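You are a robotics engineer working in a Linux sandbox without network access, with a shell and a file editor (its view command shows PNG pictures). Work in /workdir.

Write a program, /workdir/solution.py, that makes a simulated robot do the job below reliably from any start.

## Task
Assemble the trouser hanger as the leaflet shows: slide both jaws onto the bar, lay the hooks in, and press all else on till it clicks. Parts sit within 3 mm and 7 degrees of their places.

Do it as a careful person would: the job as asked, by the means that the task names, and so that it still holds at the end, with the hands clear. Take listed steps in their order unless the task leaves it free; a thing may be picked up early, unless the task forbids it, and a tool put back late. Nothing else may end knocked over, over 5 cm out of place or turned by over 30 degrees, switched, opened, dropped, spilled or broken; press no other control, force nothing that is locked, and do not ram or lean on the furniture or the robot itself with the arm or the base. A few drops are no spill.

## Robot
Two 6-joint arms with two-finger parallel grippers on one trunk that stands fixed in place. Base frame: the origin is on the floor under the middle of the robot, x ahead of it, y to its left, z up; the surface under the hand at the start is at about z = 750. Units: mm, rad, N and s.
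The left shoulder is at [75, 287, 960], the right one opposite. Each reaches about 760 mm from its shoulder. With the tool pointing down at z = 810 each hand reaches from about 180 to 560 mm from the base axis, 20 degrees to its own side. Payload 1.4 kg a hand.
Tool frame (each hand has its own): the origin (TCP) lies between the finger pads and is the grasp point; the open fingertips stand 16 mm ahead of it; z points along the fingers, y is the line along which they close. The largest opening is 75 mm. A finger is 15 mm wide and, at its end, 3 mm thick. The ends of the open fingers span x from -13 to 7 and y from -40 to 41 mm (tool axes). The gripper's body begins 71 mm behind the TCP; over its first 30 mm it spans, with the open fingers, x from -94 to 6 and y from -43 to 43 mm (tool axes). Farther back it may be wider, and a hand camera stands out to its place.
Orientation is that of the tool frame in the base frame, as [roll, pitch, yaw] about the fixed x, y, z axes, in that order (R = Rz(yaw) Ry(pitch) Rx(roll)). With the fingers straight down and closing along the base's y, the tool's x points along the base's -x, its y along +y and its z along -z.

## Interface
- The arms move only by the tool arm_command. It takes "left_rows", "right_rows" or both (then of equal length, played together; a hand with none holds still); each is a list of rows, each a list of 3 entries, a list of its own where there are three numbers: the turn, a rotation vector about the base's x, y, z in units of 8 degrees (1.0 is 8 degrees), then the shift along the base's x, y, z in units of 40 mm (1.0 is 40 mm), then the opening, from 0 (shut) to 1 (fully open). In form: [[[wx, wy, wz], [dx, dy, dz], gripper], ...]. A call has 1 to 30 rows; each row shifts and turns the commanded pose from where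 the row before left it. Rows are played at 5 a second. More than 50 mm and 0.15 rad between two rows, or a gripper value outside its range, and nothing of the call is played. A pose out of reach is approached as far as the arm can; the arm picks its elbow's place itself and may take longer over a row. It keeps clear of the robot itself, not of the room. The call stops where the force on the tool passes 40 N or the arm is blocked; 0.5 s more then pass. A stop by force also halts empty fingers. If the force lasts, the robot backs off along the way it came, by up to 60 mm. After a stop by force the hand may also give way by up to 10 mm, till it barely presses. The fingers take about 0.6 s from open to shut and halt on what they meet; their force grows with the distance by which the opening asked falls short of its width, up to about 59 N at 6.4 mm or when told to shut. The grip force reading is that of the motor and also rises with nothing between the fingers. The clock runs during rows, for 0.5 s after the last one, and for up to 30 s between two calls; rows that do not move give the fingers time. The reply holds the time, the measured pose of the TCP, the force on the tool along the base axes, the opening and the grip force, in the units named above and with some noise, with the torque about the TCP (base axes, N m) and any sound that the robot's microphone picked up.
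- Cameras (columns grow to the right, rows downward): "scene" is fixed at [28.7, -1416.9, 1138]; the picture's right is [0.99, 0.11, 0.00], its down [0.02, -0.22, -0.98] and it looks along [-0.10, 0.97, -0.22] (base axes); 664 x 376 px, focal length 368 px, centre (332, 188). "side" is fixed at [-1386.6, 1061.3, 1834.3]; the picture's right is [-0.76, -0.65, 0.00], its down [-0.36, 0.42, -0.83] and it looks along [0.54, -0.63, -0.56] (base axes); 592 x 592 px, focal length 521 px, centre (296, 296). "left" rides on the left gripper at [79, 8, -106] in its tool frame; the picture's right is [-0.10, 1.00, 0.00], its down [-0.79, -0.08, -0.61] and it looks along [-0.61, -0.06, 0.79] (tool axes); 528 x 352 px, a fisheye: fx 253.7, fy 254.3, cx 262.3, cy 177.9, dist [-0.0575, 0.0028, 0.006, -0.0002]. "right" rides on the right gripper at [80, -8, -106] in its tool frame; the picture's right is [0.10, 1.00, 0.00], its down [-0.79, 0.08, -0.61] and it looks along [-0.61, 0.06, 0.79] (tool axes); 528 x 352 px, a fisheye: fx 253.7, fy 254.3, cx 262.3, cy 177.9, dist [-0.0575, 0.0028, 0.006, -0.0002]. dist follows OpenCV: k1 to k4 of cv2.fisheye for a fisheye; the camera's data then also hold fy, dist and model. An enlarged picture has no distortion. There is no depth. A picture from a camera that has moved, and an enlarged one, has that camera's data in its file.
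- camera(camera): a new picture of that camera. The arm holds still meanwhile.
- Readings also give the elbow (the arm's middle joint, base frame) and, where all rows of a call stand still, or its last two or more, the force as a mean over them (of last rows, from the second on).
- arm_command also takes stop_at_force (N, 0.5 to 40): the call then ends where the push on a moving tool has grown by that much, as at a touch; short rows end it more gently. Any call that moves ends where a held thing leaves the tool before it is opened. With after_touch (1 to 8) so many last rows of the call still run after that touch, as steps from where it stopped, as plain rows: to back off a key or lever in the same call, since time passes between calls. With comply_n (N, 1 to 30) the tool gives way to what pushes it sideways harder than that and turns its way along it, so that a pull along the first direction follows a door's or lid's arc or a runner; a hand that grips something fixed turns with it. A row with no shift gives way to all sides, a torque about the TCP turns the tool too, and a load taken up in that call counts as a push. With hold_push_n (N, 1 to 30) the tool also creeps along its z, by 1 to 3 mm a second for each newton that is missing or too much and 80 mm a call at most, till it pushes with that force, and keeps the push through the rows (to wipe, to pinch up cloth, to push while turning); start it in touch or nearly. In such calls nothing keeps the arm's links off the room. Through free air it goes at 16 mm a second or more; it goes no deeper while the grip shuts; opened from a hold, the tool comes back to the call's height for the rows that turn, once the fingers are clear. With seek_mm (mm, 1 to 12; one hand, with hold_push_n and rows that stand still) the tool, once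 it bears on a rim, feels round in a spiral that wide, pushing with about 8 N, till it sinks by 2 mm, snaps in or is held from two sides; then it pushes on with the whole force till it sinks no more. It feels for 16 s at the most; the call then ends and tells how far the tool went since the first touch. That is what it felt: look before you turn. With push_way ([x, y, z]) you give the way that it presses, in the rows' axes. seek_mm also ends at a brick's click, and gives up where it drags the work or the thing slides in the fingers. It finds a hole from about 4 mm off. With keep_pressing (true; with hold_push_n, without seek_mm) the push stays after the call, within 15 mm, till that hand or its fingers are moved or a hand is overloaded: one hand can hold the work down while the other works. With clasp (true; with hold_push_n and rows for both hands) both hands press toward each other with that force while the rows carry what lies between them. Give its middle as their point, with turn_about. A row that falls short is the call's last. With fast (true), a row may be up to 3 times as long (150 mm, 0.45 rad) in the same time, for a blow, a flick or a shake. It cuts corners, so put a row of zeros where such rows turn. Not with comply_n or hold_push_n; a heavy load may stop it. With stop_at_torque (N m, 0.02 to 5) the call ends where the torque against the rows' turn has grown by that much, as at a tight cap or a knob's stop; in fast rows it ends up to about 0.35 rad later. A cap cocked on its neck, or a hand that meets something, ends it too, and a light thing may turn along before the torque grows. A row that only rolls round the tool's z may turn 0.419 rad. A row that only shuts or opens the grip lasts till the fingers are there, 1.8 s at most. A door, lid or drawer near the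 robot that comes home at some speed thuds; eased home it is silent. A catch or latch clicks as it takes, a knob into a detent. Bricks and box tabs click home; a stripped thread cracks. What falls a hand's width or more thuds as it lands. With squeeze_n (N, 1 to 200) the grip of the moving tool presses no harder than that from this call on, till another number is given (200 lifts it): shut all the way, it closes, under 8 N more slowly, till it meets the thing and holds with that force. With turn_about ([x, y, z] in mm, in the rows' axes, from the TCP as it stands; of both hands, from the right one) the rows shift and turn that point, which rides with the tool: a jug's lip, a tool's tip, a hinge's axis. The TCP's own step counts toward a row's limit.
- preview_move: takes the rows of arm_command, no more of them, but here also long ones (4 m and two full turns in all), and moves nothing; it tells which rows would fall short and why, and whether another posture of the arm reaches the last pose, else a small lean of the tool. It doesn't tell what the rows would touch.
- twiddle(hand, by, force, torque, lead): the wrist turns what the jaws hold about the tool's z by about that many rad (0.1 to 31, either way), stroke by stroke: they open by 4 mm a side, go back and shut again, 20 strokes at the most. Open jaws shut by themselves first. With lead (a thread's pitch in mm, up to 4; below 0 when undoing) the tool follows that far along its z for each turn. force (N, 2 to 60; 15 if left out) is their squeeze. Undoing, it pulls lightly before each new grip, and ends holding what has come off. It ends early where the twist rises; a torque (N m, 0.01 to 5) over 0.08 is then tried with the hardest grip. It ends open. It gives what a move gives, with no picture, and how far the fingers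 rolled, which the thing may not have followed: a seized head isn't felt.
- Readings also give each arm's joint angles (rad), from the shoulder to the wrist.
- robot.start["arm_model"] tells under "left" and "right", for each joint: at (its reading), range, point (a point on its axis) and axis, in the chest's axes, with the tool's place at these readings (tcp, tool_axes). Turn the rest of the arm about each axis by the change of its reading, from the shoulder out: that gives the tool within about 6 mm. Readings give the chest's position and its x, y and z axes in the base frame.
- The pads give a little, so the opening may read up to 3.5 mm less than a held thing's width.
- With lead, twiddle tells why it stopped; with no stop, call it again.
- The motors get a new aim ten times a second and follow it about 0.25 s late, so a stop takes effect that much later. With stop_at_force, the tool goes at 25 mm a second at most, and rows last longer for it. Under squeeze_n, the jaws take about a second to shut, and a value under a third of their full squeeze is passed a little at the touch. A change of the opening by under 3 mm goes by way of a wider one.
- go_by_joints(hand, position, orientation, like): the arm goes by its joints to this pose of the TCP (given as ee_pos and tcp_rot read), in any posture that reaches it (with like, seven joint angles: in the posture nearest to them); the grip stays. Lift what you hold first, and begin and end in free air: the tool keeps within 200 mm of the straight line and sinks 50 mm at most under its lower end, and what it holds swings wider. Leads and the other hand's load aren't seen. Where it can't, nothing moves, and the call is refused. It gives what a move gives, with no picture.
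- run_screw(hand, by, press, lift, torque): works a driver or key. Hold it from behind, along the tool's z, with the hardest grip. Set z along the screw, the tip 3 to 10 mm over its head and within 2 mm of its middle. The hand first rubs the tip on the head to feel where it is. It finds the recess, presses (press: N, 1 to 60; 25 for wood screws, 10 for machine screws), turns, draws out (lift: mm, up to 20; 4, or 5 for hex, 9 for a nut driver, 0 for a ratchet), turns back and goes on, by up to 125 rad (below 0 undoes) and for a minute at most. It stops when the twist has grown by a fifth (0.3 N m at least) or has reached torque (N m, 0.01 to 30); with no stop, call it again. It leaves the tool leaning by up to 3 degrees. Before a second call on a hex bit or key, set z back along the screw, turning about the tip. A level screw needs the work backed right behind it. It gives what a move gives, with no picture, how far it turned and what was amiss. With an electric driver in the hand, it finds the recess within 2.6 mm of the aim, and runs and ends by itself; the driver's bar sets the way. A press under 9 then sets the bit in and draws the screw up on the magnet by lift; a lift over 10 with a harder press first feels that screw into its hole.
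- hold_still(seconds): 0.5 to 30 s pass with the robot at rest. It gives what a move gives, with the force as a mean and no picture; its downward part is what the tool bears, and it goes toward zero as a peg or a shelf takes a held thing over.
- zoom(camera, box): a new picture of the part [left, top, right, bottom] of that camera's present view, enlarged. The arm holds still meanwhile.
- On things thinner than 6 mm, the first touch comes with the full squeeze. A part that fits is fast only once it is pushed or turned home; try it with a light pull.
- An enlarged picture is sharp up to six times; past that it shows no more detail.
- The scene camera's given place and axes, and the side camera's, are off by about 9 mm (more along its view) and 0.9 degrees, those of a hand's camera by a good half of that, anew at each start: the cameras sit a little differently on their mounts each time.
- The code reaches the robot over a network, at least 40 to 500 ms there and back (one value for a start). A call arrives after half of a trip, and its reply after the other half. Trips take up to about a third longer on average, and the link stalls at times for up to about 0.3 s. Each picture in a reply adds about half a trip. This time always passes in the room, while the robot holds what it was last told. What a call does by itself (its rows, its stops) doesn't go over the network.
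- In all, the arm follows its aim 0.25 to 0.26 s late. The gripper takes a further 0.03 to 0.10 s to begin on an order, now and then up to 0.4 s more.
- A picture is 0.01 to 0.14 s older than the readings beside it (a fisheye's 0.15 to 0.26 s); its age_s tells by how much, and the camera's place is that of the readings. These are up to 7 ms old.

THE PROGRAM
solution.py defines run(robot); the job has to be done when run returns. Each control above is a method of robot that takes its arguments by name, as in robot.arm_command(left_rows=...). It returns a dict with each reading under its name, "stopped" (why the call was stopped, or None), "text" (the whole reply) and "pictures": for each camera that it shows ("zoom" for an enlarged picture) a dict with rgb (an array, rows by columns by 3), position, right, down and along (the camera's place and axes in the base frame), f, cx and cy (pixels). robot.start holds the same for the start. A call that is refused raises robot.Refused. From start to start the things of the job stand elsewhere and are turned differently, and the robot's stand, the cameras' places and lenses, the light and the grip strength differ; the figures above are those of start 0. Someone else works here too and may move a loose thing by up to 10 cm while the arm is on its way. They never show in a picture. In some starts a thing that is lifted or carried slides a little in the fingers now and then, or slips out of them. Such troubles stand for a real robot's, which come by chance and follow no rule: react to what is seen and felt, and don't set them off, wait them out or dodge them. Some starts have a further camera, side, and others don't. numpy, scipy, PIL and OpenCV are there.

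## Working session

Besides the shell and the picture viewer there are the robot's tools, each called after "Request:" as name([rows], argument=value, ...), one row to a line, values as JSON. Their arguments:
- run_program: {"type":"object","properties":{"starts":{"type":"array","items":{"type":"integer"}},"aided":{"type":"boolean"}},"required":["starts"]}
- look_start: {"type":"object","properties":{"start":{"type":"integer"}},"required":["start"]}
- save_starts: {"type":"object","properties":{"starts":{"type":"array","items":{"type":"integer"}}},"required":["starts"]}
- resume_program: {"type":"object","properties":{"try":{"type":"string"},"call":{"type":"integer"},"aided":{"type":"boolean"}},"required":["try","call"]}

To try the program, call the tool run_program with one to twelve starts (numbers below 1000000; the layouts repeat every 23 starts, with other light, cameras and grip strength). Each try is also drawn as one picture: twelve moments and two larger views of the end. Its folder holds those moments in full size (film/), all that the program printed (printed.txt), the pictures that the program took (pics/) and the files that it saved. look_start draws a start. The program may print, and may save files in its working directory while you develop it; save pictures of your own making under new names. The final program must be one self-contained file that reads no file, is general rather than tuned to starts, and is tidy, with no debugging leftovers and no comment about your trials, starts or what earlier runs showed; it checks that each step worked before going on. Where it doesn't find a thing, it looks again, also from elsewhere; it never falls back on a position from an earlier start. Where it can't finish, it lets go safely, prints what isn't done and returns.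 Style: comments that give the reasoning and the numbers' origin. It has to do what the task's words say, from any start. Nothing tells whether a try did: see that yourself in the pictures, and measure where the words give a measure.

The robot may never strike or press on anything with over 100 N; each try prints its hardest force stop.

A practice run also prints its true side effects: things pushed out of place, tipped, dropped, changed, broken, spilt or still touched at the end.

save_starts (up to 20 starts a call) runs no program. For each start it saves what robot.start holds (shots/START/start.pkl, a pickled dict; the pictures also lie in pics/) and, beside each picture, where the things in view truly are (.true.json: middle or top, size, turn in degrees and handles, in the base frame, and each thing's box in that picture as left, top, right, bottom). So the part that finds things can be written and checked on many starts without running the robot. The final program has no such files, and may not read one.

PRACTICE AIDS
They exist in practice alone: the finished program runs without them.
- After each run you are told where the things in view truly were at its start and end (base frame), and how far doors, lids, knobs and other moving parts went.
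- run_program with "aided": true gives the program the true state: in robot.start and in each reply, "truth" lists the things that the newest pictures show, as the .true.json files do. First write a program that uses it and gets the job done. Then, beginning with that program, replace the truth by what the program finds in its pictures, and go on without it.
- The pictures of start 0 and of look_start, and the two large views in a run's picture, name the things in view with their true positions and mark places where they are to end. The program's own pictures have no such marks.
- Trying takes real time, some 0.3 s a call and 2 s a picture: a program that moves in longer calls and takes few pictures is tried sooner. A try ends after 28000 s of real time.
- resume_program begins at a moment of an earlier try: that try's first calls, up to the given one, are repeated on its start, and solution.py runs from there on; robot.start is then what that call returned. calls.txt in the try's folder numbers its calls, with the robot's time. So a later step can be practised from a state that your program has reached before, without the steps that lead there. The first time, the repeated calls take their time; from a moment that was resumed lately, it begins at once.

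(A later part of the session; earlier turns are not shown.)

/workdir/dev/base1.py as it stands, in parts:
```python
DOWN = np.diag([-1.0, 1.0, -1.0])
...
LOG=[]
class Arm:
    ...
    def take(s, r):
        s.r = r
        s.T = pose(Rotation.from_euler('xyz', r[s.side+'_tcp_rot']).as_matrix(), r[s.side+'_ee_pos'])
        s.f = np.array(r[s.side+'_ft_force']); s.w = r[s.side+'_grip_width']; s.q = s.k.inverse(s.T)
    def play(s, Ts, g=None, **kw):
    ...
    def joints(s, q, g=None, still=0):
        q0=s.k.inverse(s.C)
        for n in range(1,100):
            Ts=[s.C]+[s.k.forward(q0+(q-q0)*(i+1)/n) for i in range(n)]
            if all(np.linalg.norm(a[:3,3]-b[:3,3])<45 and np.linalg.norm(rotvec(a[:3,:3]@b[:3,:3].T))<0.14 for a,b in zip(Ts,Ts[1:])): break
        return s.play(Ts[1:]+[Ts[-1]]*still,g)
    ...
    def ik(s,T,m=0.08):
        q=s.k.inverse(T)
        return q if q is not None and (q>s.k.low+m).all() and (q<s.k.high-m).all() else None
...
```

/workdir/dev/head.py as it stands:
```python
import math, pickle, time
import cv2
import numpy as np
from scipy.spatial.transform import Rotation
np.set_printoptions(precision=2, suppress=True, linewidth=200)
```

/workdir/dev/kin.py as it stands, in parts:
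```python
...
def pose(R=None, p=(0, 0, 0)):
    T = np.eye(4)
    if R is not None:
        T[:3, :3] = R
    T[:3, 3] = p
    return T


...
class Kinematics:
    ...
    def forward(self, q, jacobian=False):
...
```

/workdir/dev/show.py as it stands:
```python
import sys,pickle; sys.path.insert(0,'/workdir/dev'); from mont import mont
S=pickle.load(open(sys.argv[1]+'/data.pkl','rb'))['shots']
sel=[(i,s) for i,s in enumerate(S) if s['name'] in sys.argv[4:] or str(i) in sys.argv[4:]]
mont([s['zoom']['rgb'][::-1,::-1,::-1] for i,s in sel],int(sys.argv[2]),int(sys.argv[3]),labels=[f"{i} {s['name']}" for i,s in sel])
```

View /workdir/pics/v.png

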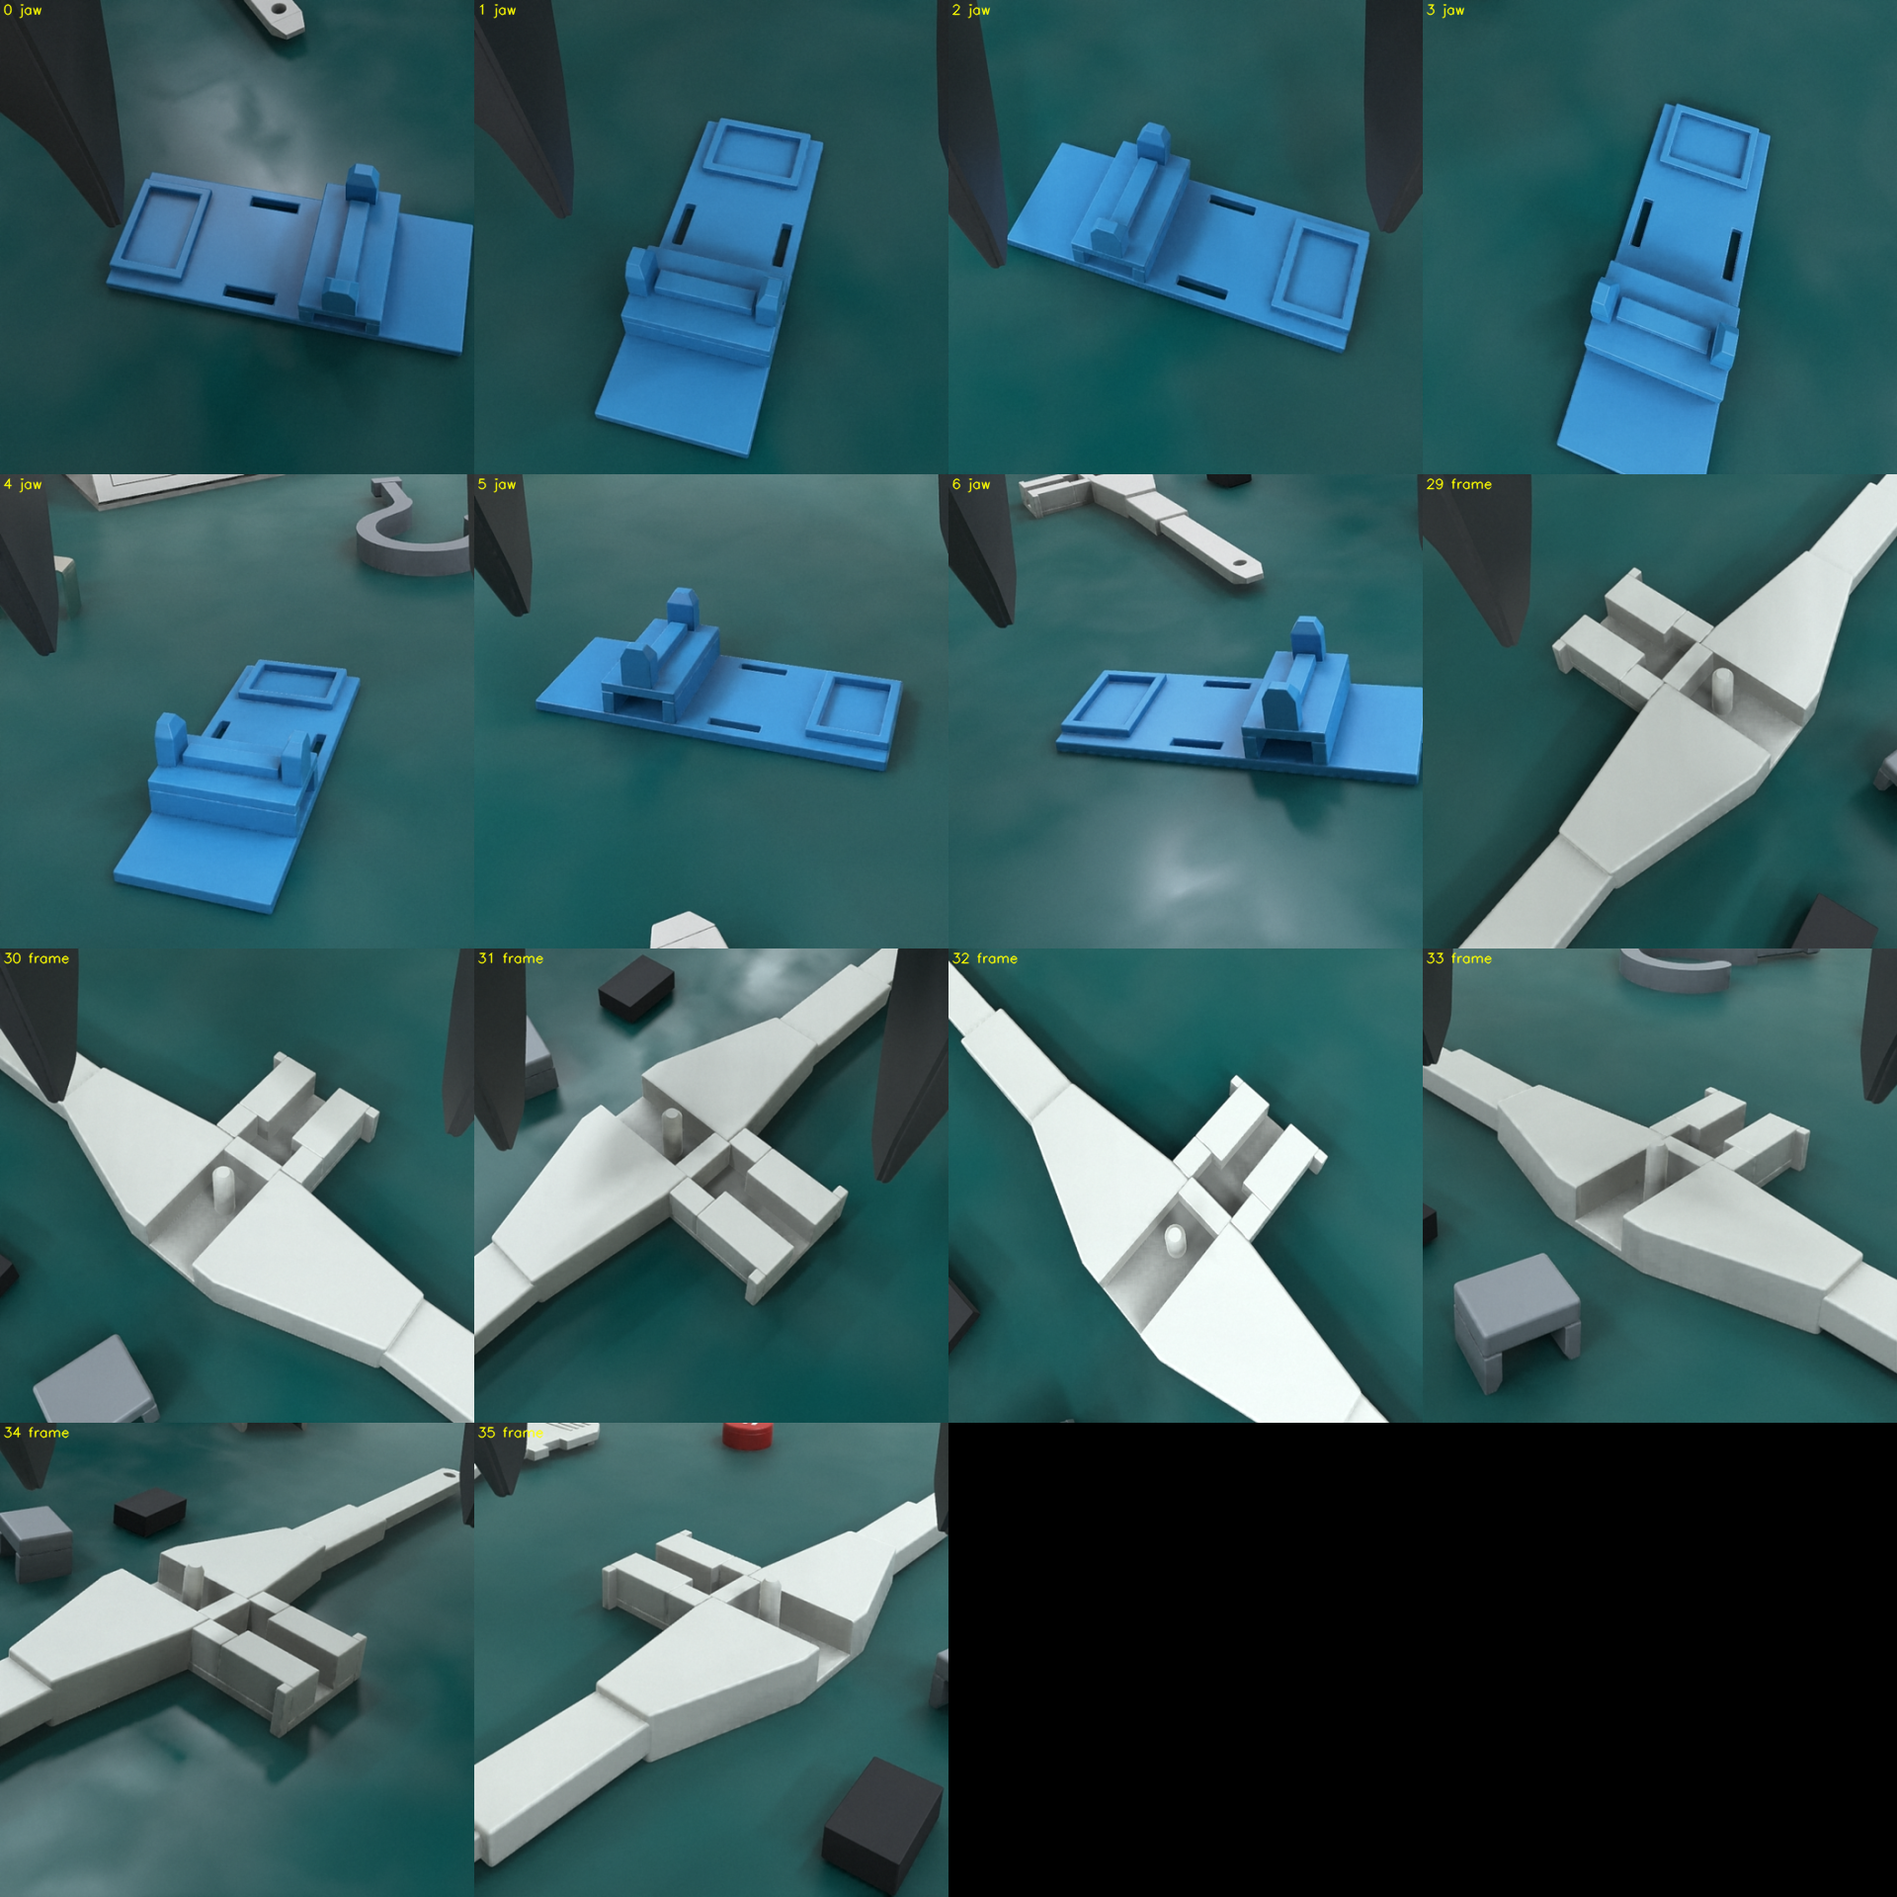

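```bash
cd /workdir; python3 - <<'EOF'
import sys,pickle; sys.path.insert(0,'/workdir/dev'); from mont import mont
S=pickle.load(open('runs/005_start2/data.pkl','rb'))['shots']
print([(i,s['name']) for i,s in enumerate(S) if i==0 or S[i-1]['name']!=s['name']])
EOF
python3 dev/show.py runs/005_start2 5 380 7 9 10 11 12 14 16 17 19 21 22 24 25 27 36 38 39 40 42 45
```

```text
[(0, 'jaw'), (7, 'lever'), (12, 'cover'), (17, 'stop'), (22, 'large'), (29, 'frame'), (36, 'small'), (41, 'pad'), (48, 'button'), (55, 'spring'), (62, 'end')]
```

View /workdir/pics/v.png

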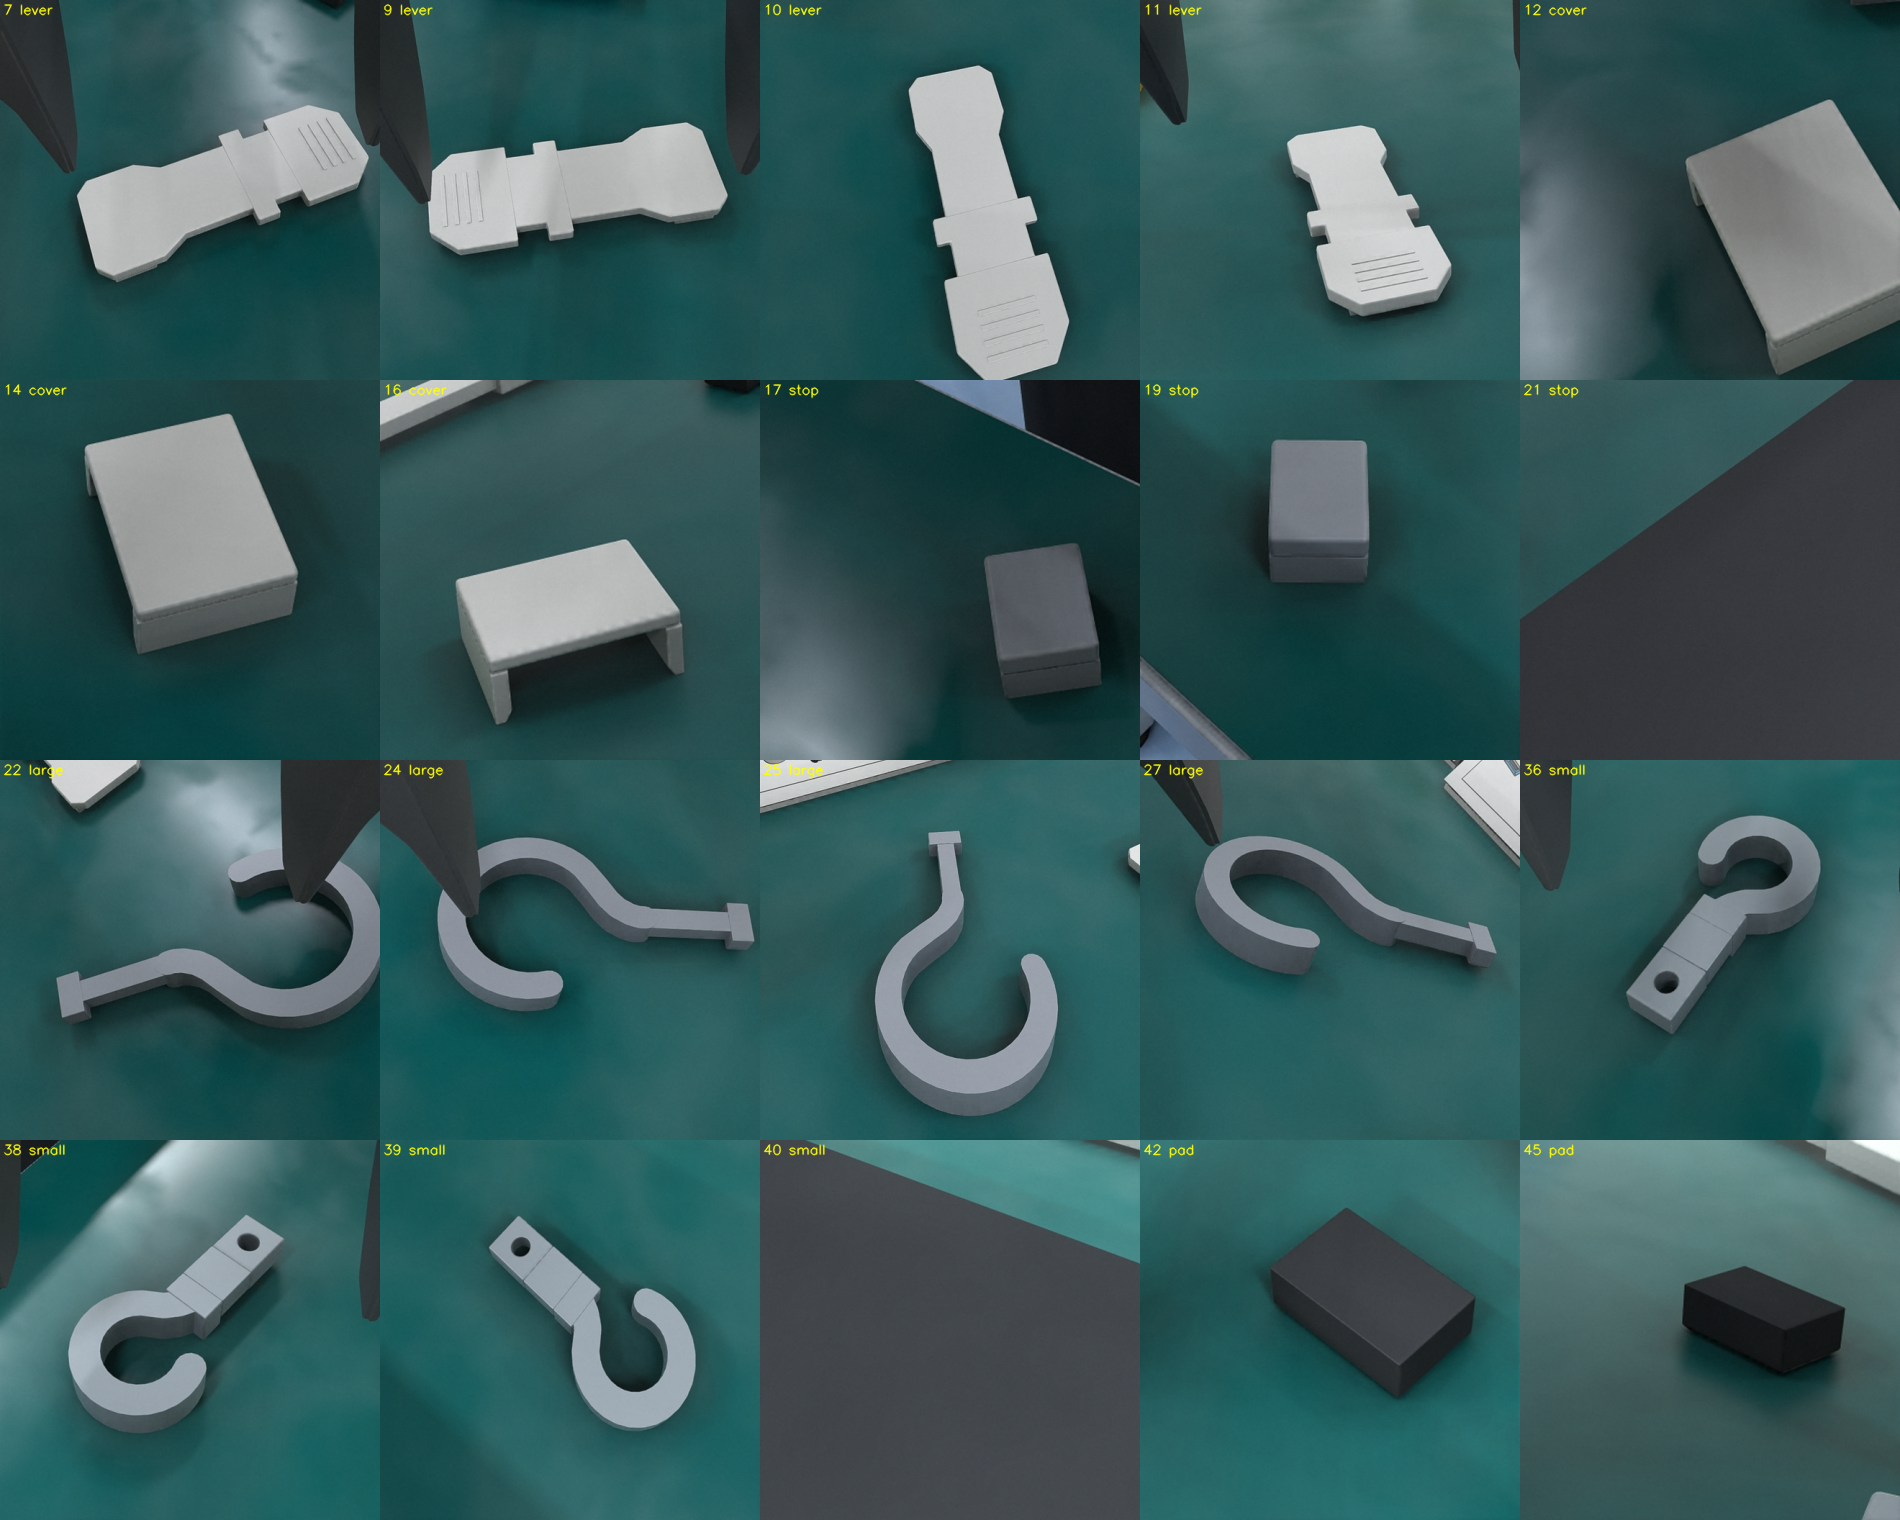

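```bash
cd /workdir; python3 dev/show.py runs/005_start2 5 380 49 52 55 56 57 58 59 60 62 63 64 65 66 67 68
```

```text
(no output)
```

View /workdir/pics/v.png

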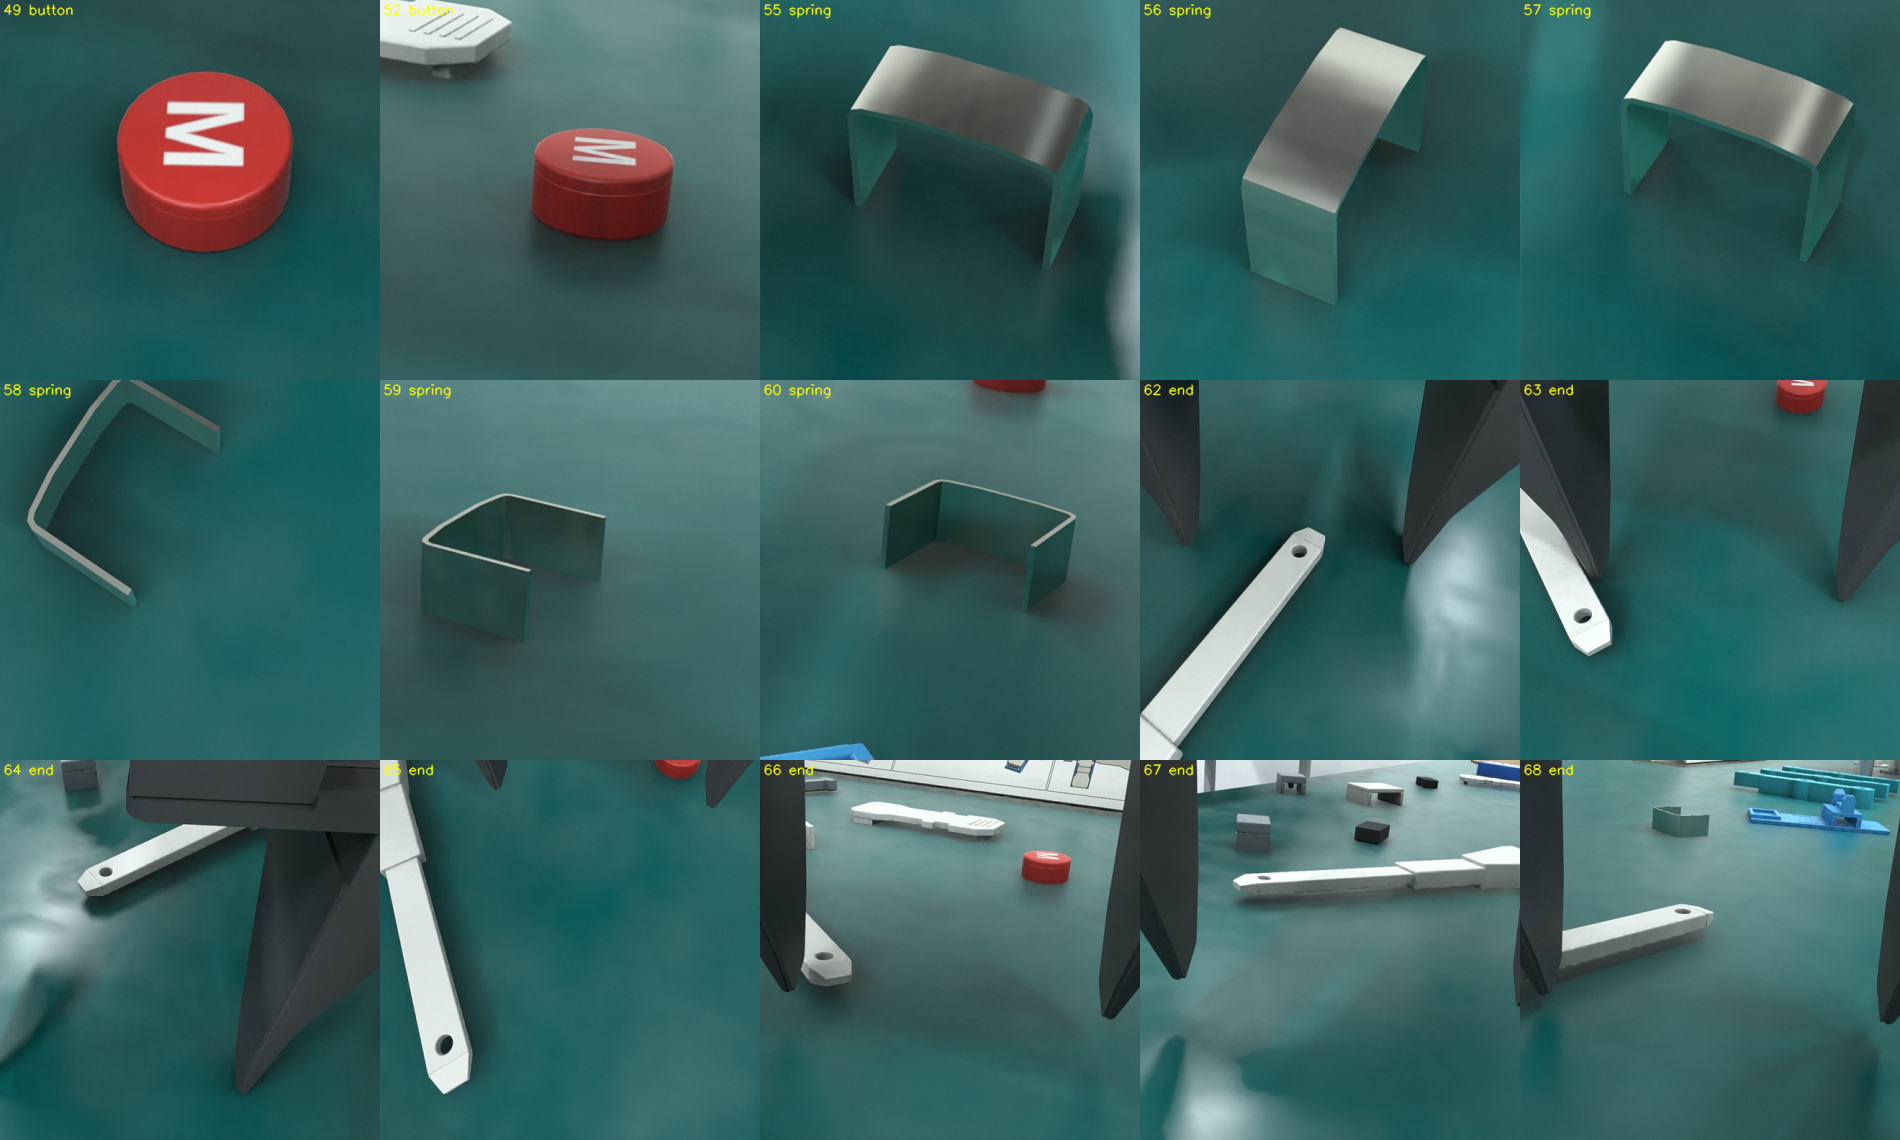

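```bash
cd /workdir; cat dev/head.py dev/kin.py dev/base1.py > solution.py; cat >> solution.py <<'EOF'
def run(robot):
    for side,y in (('left',100),('right',-100)):
        a=Arm(robot,side)
        q0=a.ik(pose(DOWN,[380,y,860])); a.joints(q0,still=3)
        if side=='left':
            seq=list(np.arange(0,0.041,0.004))+list(np.arange(0.036,-0.041,-0.004))+list(np.arange(-0.036,0.021,0.004))+[0.021,0.022,0.023,0.024,0.025,0.025,0.025,0.025]
        else:
            seq=[0.04,0.04,-0.04,-0.04,0.04,0.04]
        for d in seq:
            a.joints(q0+d*np.array([1,1,1,2,2,2])); LOG[-1]['d']=d
        r=robot.hold_still(seconds=8); a.take(r); LOG.append(dict(LOG[-1],q=a.q,T=a.T,r={k:v for k,v in r.items() if k!='pictures'}))
        for k in range(3):
            amp=np.array([0.02,0.03,0.03,0.05,0.05,0.05])
            Ts=[a.k.forward(q0+amp*(-1)**(i+k)*(1-i/10)) for i in range(11)]
            a.joints(q0); a.play(Ts); LOG[-1]['d']=0
        a.joints(a.ik(pose(DOWN,[280,y*4,980])))
    pickle.dump(dict(log=LOG,start={k:v for k,v in robot.start.items() if k!='pictures'}),open('data.pkl','wb'))
EOF
```

```text
(no output)
```

Request:
run_program(starts=[2], aided=true)

```text
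start 2: the program crashed; ended at 56 s after 58 calls; force stops 0; side effects: none; picture: runs/006_start2/film.png
truly, at the start (base frame, mm): white hanger frame middle [407.0, -60.0, 759.0], turned -90.0 degrees; large grey hook middle [559.0, 40.0, 755.0], turned 69.0 degrees; small grey hook middle [275.0, -199.0, 756.0], turned -6.0 degrees; blue hanger jaw middle [436.0, 174.0, 761.0], turned 47.0 degrees; blue hanger jaw middle [433.0, -432.0, 761.0], turned 116.0 degrees; white neck cover middle [292.0, 101.0, 757.0], turned 62.0 degrees; red size button middle [495.0, -180.0, 755.0], turned -161.0 degrees; black grip pad middle [288.0, 251.0, 754.0], turned 130.0 degrees; white hanger lever middle [343.0, 345.0, 754.0], turned 105.0 degrees; wide steel spring middle [563.0, 205.0, 760.0], turned -123.0 degrees; grey end stop middle [342.0, -71.0, 757.0], turned -106.0 degrees; black grip pad middle [341.0, -23.0, 754.0], turned 96.0 degrees; white hanger lever middle [549.0, -89.0, 754.0], turned -178.0 degrees; wide steel spring middle [477.0, -342.0, 760.0], turned -27.0 degrees; grey end stop middle [233.0, 77.0, 757.0], turned 131.0 degrees; blue packet middle [325.0, 465.0, 758.0], turned -6.0 degrees
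truly, at the end (base frame, mm): white hanger frame middle [407.0, -60.0, 759.0], turned -90.0 degrees; large grey hook middle [559.0, 40.0, 755.0], turned 69.0 degrees; small grey hook middle [275.0, -199.0, 756.0], turned -6.0 degrees; blue hanger jaw middle [436.0, 174.0, 761.0], turned 47.0 degrees; blue hanger jaw middle [433.0, -432.0, 761.0], turned 116.0 degrees; white neck cover middle [292.0, 101.0, 757.0], turned 62.0 degrees; red size button middle [495.0, -180.0, 755.0], turned -161.0 degrees; black grip pad middle [288.0, 251.0, 754.0], turned 130.0 degrees; white hanger lever middle [343.0, 345.0, 754.0], turned 105.0 degrees; wide steel spring middle [563.0, 205.0, 760.0], turned -123.0 degrees; grey end stop middle [342.0, -71.0, 757.0], turned -106.0 degrees; black grip pad middle [341.0, -23.0, 754.0], turned 96.0 degrees; white hanger lever middle [549.0, -89.0, 754.0], turned -178.0 degrees; wide steel spring middle [477.0, -342.0, 760.0], turned -27.0 degrees; grey end stop middle [233.0, 77.0, 757.0], turned 131.0 degrees; blue packet middle [325.0, 465.0, 758.0], turned -6.0 degrees
Traceback (most recent call last):
  File "solution.py", line 146, in run
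    a.joints(q0); a.play(Ts); LOG[-1]['d']=0
                  ~~~~~~^^^^
  File "solution.py", line 108, in play
    r=s.robot.arm_command(**{s.side+'_rows':rows[i:i+30]}, **kw)
Refused: row 2 steps farther than a row can; nothing moved
```

```bash
cd /workdir; cat > /tmp/t.py <<'EOF'
exec(open('dev/head.py').read()+open('dev/kin.py').read())
np.set_printoptions(precision=1)
import glob
D=pickle.load(open(sorted(glob.glob('runs/*/data.pkl'))[-1],'rb'))
for e in D['log']:
    k=Kinematics(D['start']['arm_model'][e['side']],np.array([0,0,960.])); s=e['side']
    _,J=k.forward(e['q'],True); tau=J.T@np.r_[np.array(e['r'][s+'_ft_force'])/1000,e['r'][s+'_ft_torque']]
    print(s[0],e['r']['time_s'],'%.0f'%(e.get('d',np.nan)*1000),' '.join('%.1f'%v for v in (e['qc']-e['q'])*1000),'|',' '.join('%.2f'%v for v in tau[:4]))
EOF
python3 /tmp/t.py
```

```text
Traceback (most recent call last):
  File "/tmp/t.py", line 6, in <module>
    k=Kinematics(D['start']['arm_model'][e['side']],np.array([0,0,960.])); s=e['side']
                 ~^^^^^^^^^
KeyError: 'start'
```

```bash
cd /workdir; sed -i 's/amp=np.array(\[0.02,0.03,0.03,0.05,0.05,0.05\])/amp=np.array([0.02,0.025,-0.025,0.03,0.03,0.03])/' solution.py
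```

```text
(no output)
```

Request:
run_program(starts=[2], aided=true)

```text
start 2: the program ran to its end; ended at 99 s after 78 calls; force stops 0; side effects: none; picture: runs/007_start2/film.png
truly, at the start (base frame, mm): white hanger frame middle [407.0, -60.0, 759.0], turned -90.0 degrees; large grey hook middle [559.0, 40.0, 755.0], turned 69.0 degrees; small grey hook middle [275.0, -199.0, 756.0], turned -6.0 degrees; blue hanger jaw middle [436.0, 174.0, 761.0], turned 47.0 degrees; blue hanger jaw middle [433.0, -432.0, 761.0], turned 116.0 degrees; white neck cover middle [292.0, 101.0, 757.0], turned 62.0 degrees; red size button middle [495.0, -180.0, 755.0], turned -161.0 degrees; black grip pad middle [288.0, 251.0, 754.0], turned 130.0 degrees; white hanger lever middle [343.0, 345.0, 754.0], turned 105.0 degrees; wide steel spring middle [563.0, 205.0, 760.0], turned -123.0 degrees; grey end stop middle [342.0, -71.0, 757.0], turned -106.0 degrees; black grip pad middle [341.0, -23.0, 754.0], turned 96.0 degrees; white hanger lever middle [549.0, -89.0, 754.0], turned -178.0 degrees; wide steel spring middle [477.0, -342.0, 760.0], turned -27.0 degrees; grey end stop middle [233.0, 77.0, 757.0], turned 131.0 degrees; blue packet middle [325.0, 465.0, 758.0], turned -6.0 degrees
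truly, at the end (base frame, mm): white hanger frame middle [407.0, -60.0, 759.0], turned -90.0 degrees; large grey hook middle [559.0, 40.0, 755.0], turned 69.0 degrees; small grey hook middle [275.0, -199.0, 756.0], turned -6.0 degrees; blue hanger jaw middle [436.0, 174.0, 761.0], turned 47.0 degrees; blue hanger jaw middle [433.0, -432.0, 761.0], turned 116.0 degrees; white neck cover middle [292.0, 101.0, 757.0], turned 62.0 degrees; red size button middle [495.0, -180.0, 755.0], turned -161.0 degrees; black grip pad middle [288.0, 251.0, 754.0], turned 130.0 degrees; white hanger lever middle [343.0, 345.0, 754.0], turned 105.0 degrees; wide steel spring middle [563.0, 205.0, 760.0], turned -123.0 degrees; grey end stop middle [342.0, -71.0, 757.0], turned -106.0 degrees; black grip pad middle [341.0, -23.0, 754.0], turned 96.0 degrees; white hanger lever middle [549.0, -89.0, 754.0], turned -178.0 degrees; wide steel spring middle [477.0, -342.0, 760.0], turned -27.0 degrees; grey end stop middle [233.0, 77.0, 757.0], turned 131.0 degrees; blue packet middle [325.0, 465.0, 758.0], turned -6.0 degrees
```

```bash
cd /workdir; python3 /tmp/t.py
```

```text
l 1.8 nan -5.9 13.7 -15.2 -20.3 8.2 -14.4 | 0.48 1.17 2.87 2.08
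l 2.6 0 -6.1 14.9 -16.3 -18.6 7.3 -14.6 | 0.51 0.85 2.61 2.04
l 3.5 4 -3.0 17.8 -10.5 -12.3 13.5 -5.5 | 0.35 0.95 2.95 2.24
l 4.3 8 -1.0 21.6 -7.8 -2.5 12.1 1.5 | 0.23 0.37 1.61 1.33
l 5.1 12 1.8 16.9 -3.7 2.6 14.0 8.3 | 0.21 0.57 1.65 1.21
l 5.9 16 3.5 20.6 1.3 9.6 9.5 14.8 | -0.57 0.08 1.14 0.99
l 6.8 20 7.6 21.8 4.1 13.3 13.2 20.0 | -0.14 0.09 0.98 0.83
l 7.6 24 8.3 22.0 8.2 13.9 11.8 12.5 | -0.24 -0.61 -0.21 0.15
l 8.4 28 8.1 27.2 6.9 20.2 10.8 13.1 | -0.88 -1.24 -0.79 0.02
l 9.2 32 9.4 20.1 12.3 13.3 14.1 14.7 | -0.42 -0.59 0.16 0.50
l 10.1 36 10.6 19.3 15.2 14.5 16.3 14.9 | -0.21 -0.59 -0.18 0.17
l 10.9 40 8.6 22.3 11.4 15.5 12.4 13.6 | -0.31 -0.95 -0.17 0.42
l 11.7 36 4.5 16.0 9.7 3.6 5.7 5.7 | -0.28 -0.50 -0.04 0.29
l 12.6 32 0.8 11.3 6.8 -4.8 -2.4 -2.0 | 0.01 -0.02 1.02 0.96
l 13.4 28 -0.8 7.4 2.6 -10.5 -7.0 -9.5 | 0.06 -0.02 0.61 0.63
l 14.2 24 -3.4 4.7 -3.5 -11.3 -14.3 -18.2 | -0.19 -0.24 -0.28 -0.08
l 15.0 20 -5.2 -0.3 -5.8 -14.4 -10.2 -12.5 | -0.01 -0.01 0.14 0.17
l 15.8 16 -9.6 -3.6 -10.6 -12.6 -12.7 -15.9 | 0.11 0.21 0.03 -0.05
l 16.6 12 -8.2 -9.4 -11.4 -18.6 -12.8 -15.2 | 0.23 1.12 1.40 0.62
l 17.4 8 -8.3 -13.7 -14.1 -21.2 -11.1 -15.2 | 0.27 1.13 1.38 0.62
l 18.3 4 -10.6 -16.0 -19.9 -14.7 -12.9 -16.6 | 0.30 1.00 1.15 0.49
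l 19.1 0 -9.8 -20.7 -14.8 -17.9 -15.0 -17.0 | 0.37 1.05 1.07 0.40
l 19.9 -4 -8.0 -24.3 -18.7 -15.6 -12.3 -17.3 | 0.58 1.09 0.73 0.06
l 20.8 -8 -10.9 -30.0 -15.1 -16.7 -16.1 -20.3 | 0.36 1.06 0.55 -0.10
l 21.6 -12 -8.7 -31.2 -18.1 -17.9 -15.4 -19.0 | 0.44 1.11 0.22 -0.46
l 22.4 -16 -8.5 -26.9 -22.7 -12.3 -13.2 -19.0 | 0.61 1.10 0.19 -0.46
l 23.3 -20 -10.0 -29.5 -21.6 -16.6 -16.4 -19.5 | 0.43 1.51 1.09 0.14
l 24.1 -24 -8.6 -27.2 -23.7 -12.7 -15.7 -21.3 | 0.15 1.33 0.74 -0.06
l 24.9 -28 -11.3 -30.6 -15.3 -18.0 -17.9 -16.9 | 0.43 1.41 0.86 0.02
l 25.7 -32 -9.8 -32.8 -16.7 -20.9 -16.9 -17.5 | 0.26 1.34 0.88 0.07
l 26.6 -36 -8.0 -26.0 -23.0 -10.5 -12.9 -12.6 | 0.60 1.11 0.58 -0.07
l 27.4 -40 -8.4 -31.1 -15.3 -19.6 -14.1 -17.1 | 0.52 1.56 1.18 0.25
l 28.3 -36 -3.4 -27.3 -9.8 -10.4 -5.0 -8.0 | 0.28 0.64 -0.01 -0.36
l 29.1 -32 -1.1 -21.8 -7.4 -1.2 0.2 -1.6 | -0.14 0.16 -0.62 -0.67
l 29.9 -28 1.9 -17.5 -3.8 6.9 8.3 7.4 | 0.01 0.45 -0.16 -0.47
l 30.7 -24 2.9 -14.2 1.5 13.0 13.5 14.5 | -0.25 -0.04 -1.49 -1.46
l 31.5 -20 6.7 -10.1 5.1 13.5 10.2 14.5 | -0.05 0.14 -0.36 -0.50
l 32.5 -16 8.8 -4.3 6.1 11.4 10.1 17.6 | -0.43 -0.22 -0.67 -0.59
l 33.3 -12 8.9 -1.6 12.1 13.2 10.4 19.8 | -0.50 -0.51 -1.14 -0.84
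l 34.2 -8 11.7 3.6 4.6 20.1 14.6 16.5 | -0.29 -0.87 -1.39 -0.85
l 35.1 -4 9.0 6.9 8.9 18.0 12.0 16.8 | -0.70 -0.49 -1.04 -0.75
l 35.9 -0 7.5 11.5 12.3 16.5 12.1 16.3 | -0.53 -0.81 -0.88 -0.39
l 36.7 4 9.1 15.9 13.5 18.7 13.0 19.8 | -0.48 -1.02 -0.77 -0.12
l 37.5 8 10.3 19.3 13.1 13.6 12.4 14.8 | -0.43 -0.86 -0.20 0.28
l 38.3 12 7.6 21.9 16.6 14.0 11.6 12.9 | -0.66 -1.05 -0.66 0.00
l 39.1 16 11.1 19.8 12.4 14.3 11.4 14.4 | -0.01 -0.84 -0.13 0.39
l 40.0 20 8.9 22.4 14.6 15.0 13.9 15.1 | -0.08 -1.18 -0.98 -0.19
l 40.8 21 8.8 24.7 4.3 18.3 13.0 14.0 | 0.04 -0.95 -0.78 -0.16
l 41.6 22 9.6 24.2 6.1 18.0 12.2 11.9 | -0.58 -0.31 0.18 0.32
l 42.4 23 11.2 16.6 9.2 10.4 14.4 14.6 | -0.38 -0.55 0.14 0.45
l 43.2 24 11.9 19.1 7.7 13.4 16.4 16.3 | -0.44 -0.72 -0.24 0.21
l 44.0 25 12.0 19.2 9.6 14.5 13.3 14.3 | -0.39 -1.26 -1.14 -0.29
l 44.8 25 9.9 20.1 8.0 15.7 10.8 10.1 | -0.41 -0.96 -0.84 -0.20
l 45.6 25 10.4 18.9 9.4 13.7 11.8 10.6 | -0.08 -0.44 -0.19 0.07
l 46.5 25 10.3 19.3 8.9 13.9 11.8 10.5 | -0.40 -0.62 -0.46 -0.04
l 55.1 25 7.8 20.1 2.9 17.0 10.7 10.0 | -0.38 -0.68 -0.49 -0.06
l 55.9 nan -8.4 -7.4 -16.4 -22.4 -17.9 -21.8 | 0.27 1.20 1.50 0.70
l 58.7 0 -4.2 -5.9 -9.8 -4.2 -6.7 -9.7 | 0.33 -0.26 -0.88 -0.65
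l 59.5 nan -4.0 -6.1 -9.0 -4.8 -6.7 -9.6 | 0.16 0.10 -0.85 -0.86
l 62.3 0 1.1 -7.4 -6.7 -1.8 0.1 -2.5 | 0.07 0.00 -0.80 -0.75
l 63.1 nan 1.1 -7.4 -6.7 -1.8 0.1 -2.5 | -0.13 -0.21 -0.60 -0.37
l 66.0 0 0.6 -6.1 -7.4 -2.0 -1.2 -2.9 | -0.06 -0.10 -0.74 -0.63
l 68.4 nan -0.9 -15.4 26.0 11.6 -12.1 -34.5 | 0.24 -0.71 -2.30 -1.49
r 70.4 nan 1.6 12.9 -16.7 -15.4 8.6 8.3 | 0.04 1.30 2.69 1.80
r 71.4 40 6.8 18.1 14.3 17.8 19.5 22.3 | -0.23 -0.81 -0.58 -0.07
r 72.2 40 6.5 17.4 14.5 10.0 12.2 13.7 | -0.21 -1.08 -0.73 0.00
r 73.5 -40 -8.0 -23.5 -18.3 -22.2 -27.8 -25.0 | 0.49 0.75 0.37 -0.06
r 74.3 -40 -7.9 -20.9 -17.8 -13.7 -14.8 -14.1 | 0.49 1.19 1.04 0.30
r 75.5 40 6.1 19.9 8.9 21.4 22.8 25.7 | -0.34 -0.79 -0.46 0.07
r 76.3 40 6.3 20.5 6.5 16.7 11.1 14.4 | 0.02 -1.03 -0.68 0.03
r 84.9 40 4.2 18.2 5.7 14.9 10.7 14.4 | -0.31 -0.66 -0.47 -0.07
r 85.9 nan -7.6 -22.1 -12.0 -23.4 -21.8 -19.9 | 0.52 0.97 0.59 -0.04
r 88.7 0 -5.6 -20.5 -6.3 -6.1 -7.5 -7.1 | 0.12 0.01 -1.22 -1.11
r 89.7 nan -5.6 -20.4 -6.0 -6.4 -7.5 -7.1 | -0.16 0.07 -1.25 -1.20
r 92.5 0 -1.2 -19.7 -5.5 -1.9 0.5 0.5 | -0.01 -0.05 -1.33 -1.24
r 93.3 nan -1.2 -19.6 -5.3 -2.2 0.5 0.5 | -0.06 0.22 -1.33 -1.40
r 96.2 0 -0.5 -19.3 -5.2 -2.2 -0.8 -1.9 | -0.22 0.12 -1.45 -1.46
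r 98.6 nan -0.5 -11.1 18.9 15.2 -8.6 -30.1 | 0.22 -0.58 -1.68 -1.04
```

```bash
cd /workdir; cat dev/head.py dev/kin.py dev/base1.py > solution.py; cat >> solution.py <<'EOF'
def run(robot):
    rng=np.random.default_rng(0); t0=time.time()
    try:
      for side,y in (('left',100),('right',-100)):
        a=Arm(robot,side)
        q0=a.ik(pose(DOWN,[380,y,830])); a.joints(q0,still=3)
        band=np.array([9,25,16,17,13,16])/1000
        for i in range(60):
            q=a.q.copy(); sg=np.where(rng.random(6)<0.5+(q0-q)*10,1,-1)
            A=sg*band*rng.uniform(0.9,2.2,6)*(rng.random(6)<0.8)
            a.play([a.k.forward(q+A),a.k.forward(q)]); LOG[-1].update(A=A,dq=a.q-q)
        a.joints(a.ik(pose(DOWN,[280,y*4,980])))
    finally:
      print(t0%10000,time.time()%10000)
      pickle.dump(dict(log=LOG,start={k:v for k,v in robot.start.items() if k!='pictures'}),open('data.pkl','wb'))
EOF
python3 -c "import matplotlib" ; python3 -c "import cv2,scipy,numpy;print(cv2.__version__,scipy.__version__,numpy.__version__)"
```

```text
4.12.0 1.16.1 2.3.5Traceback (most recent call last):
  File "<string>", line 1, in <module>
    import matplotlib
ModuleNotFoundError: No module named 'matplotlib'
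```

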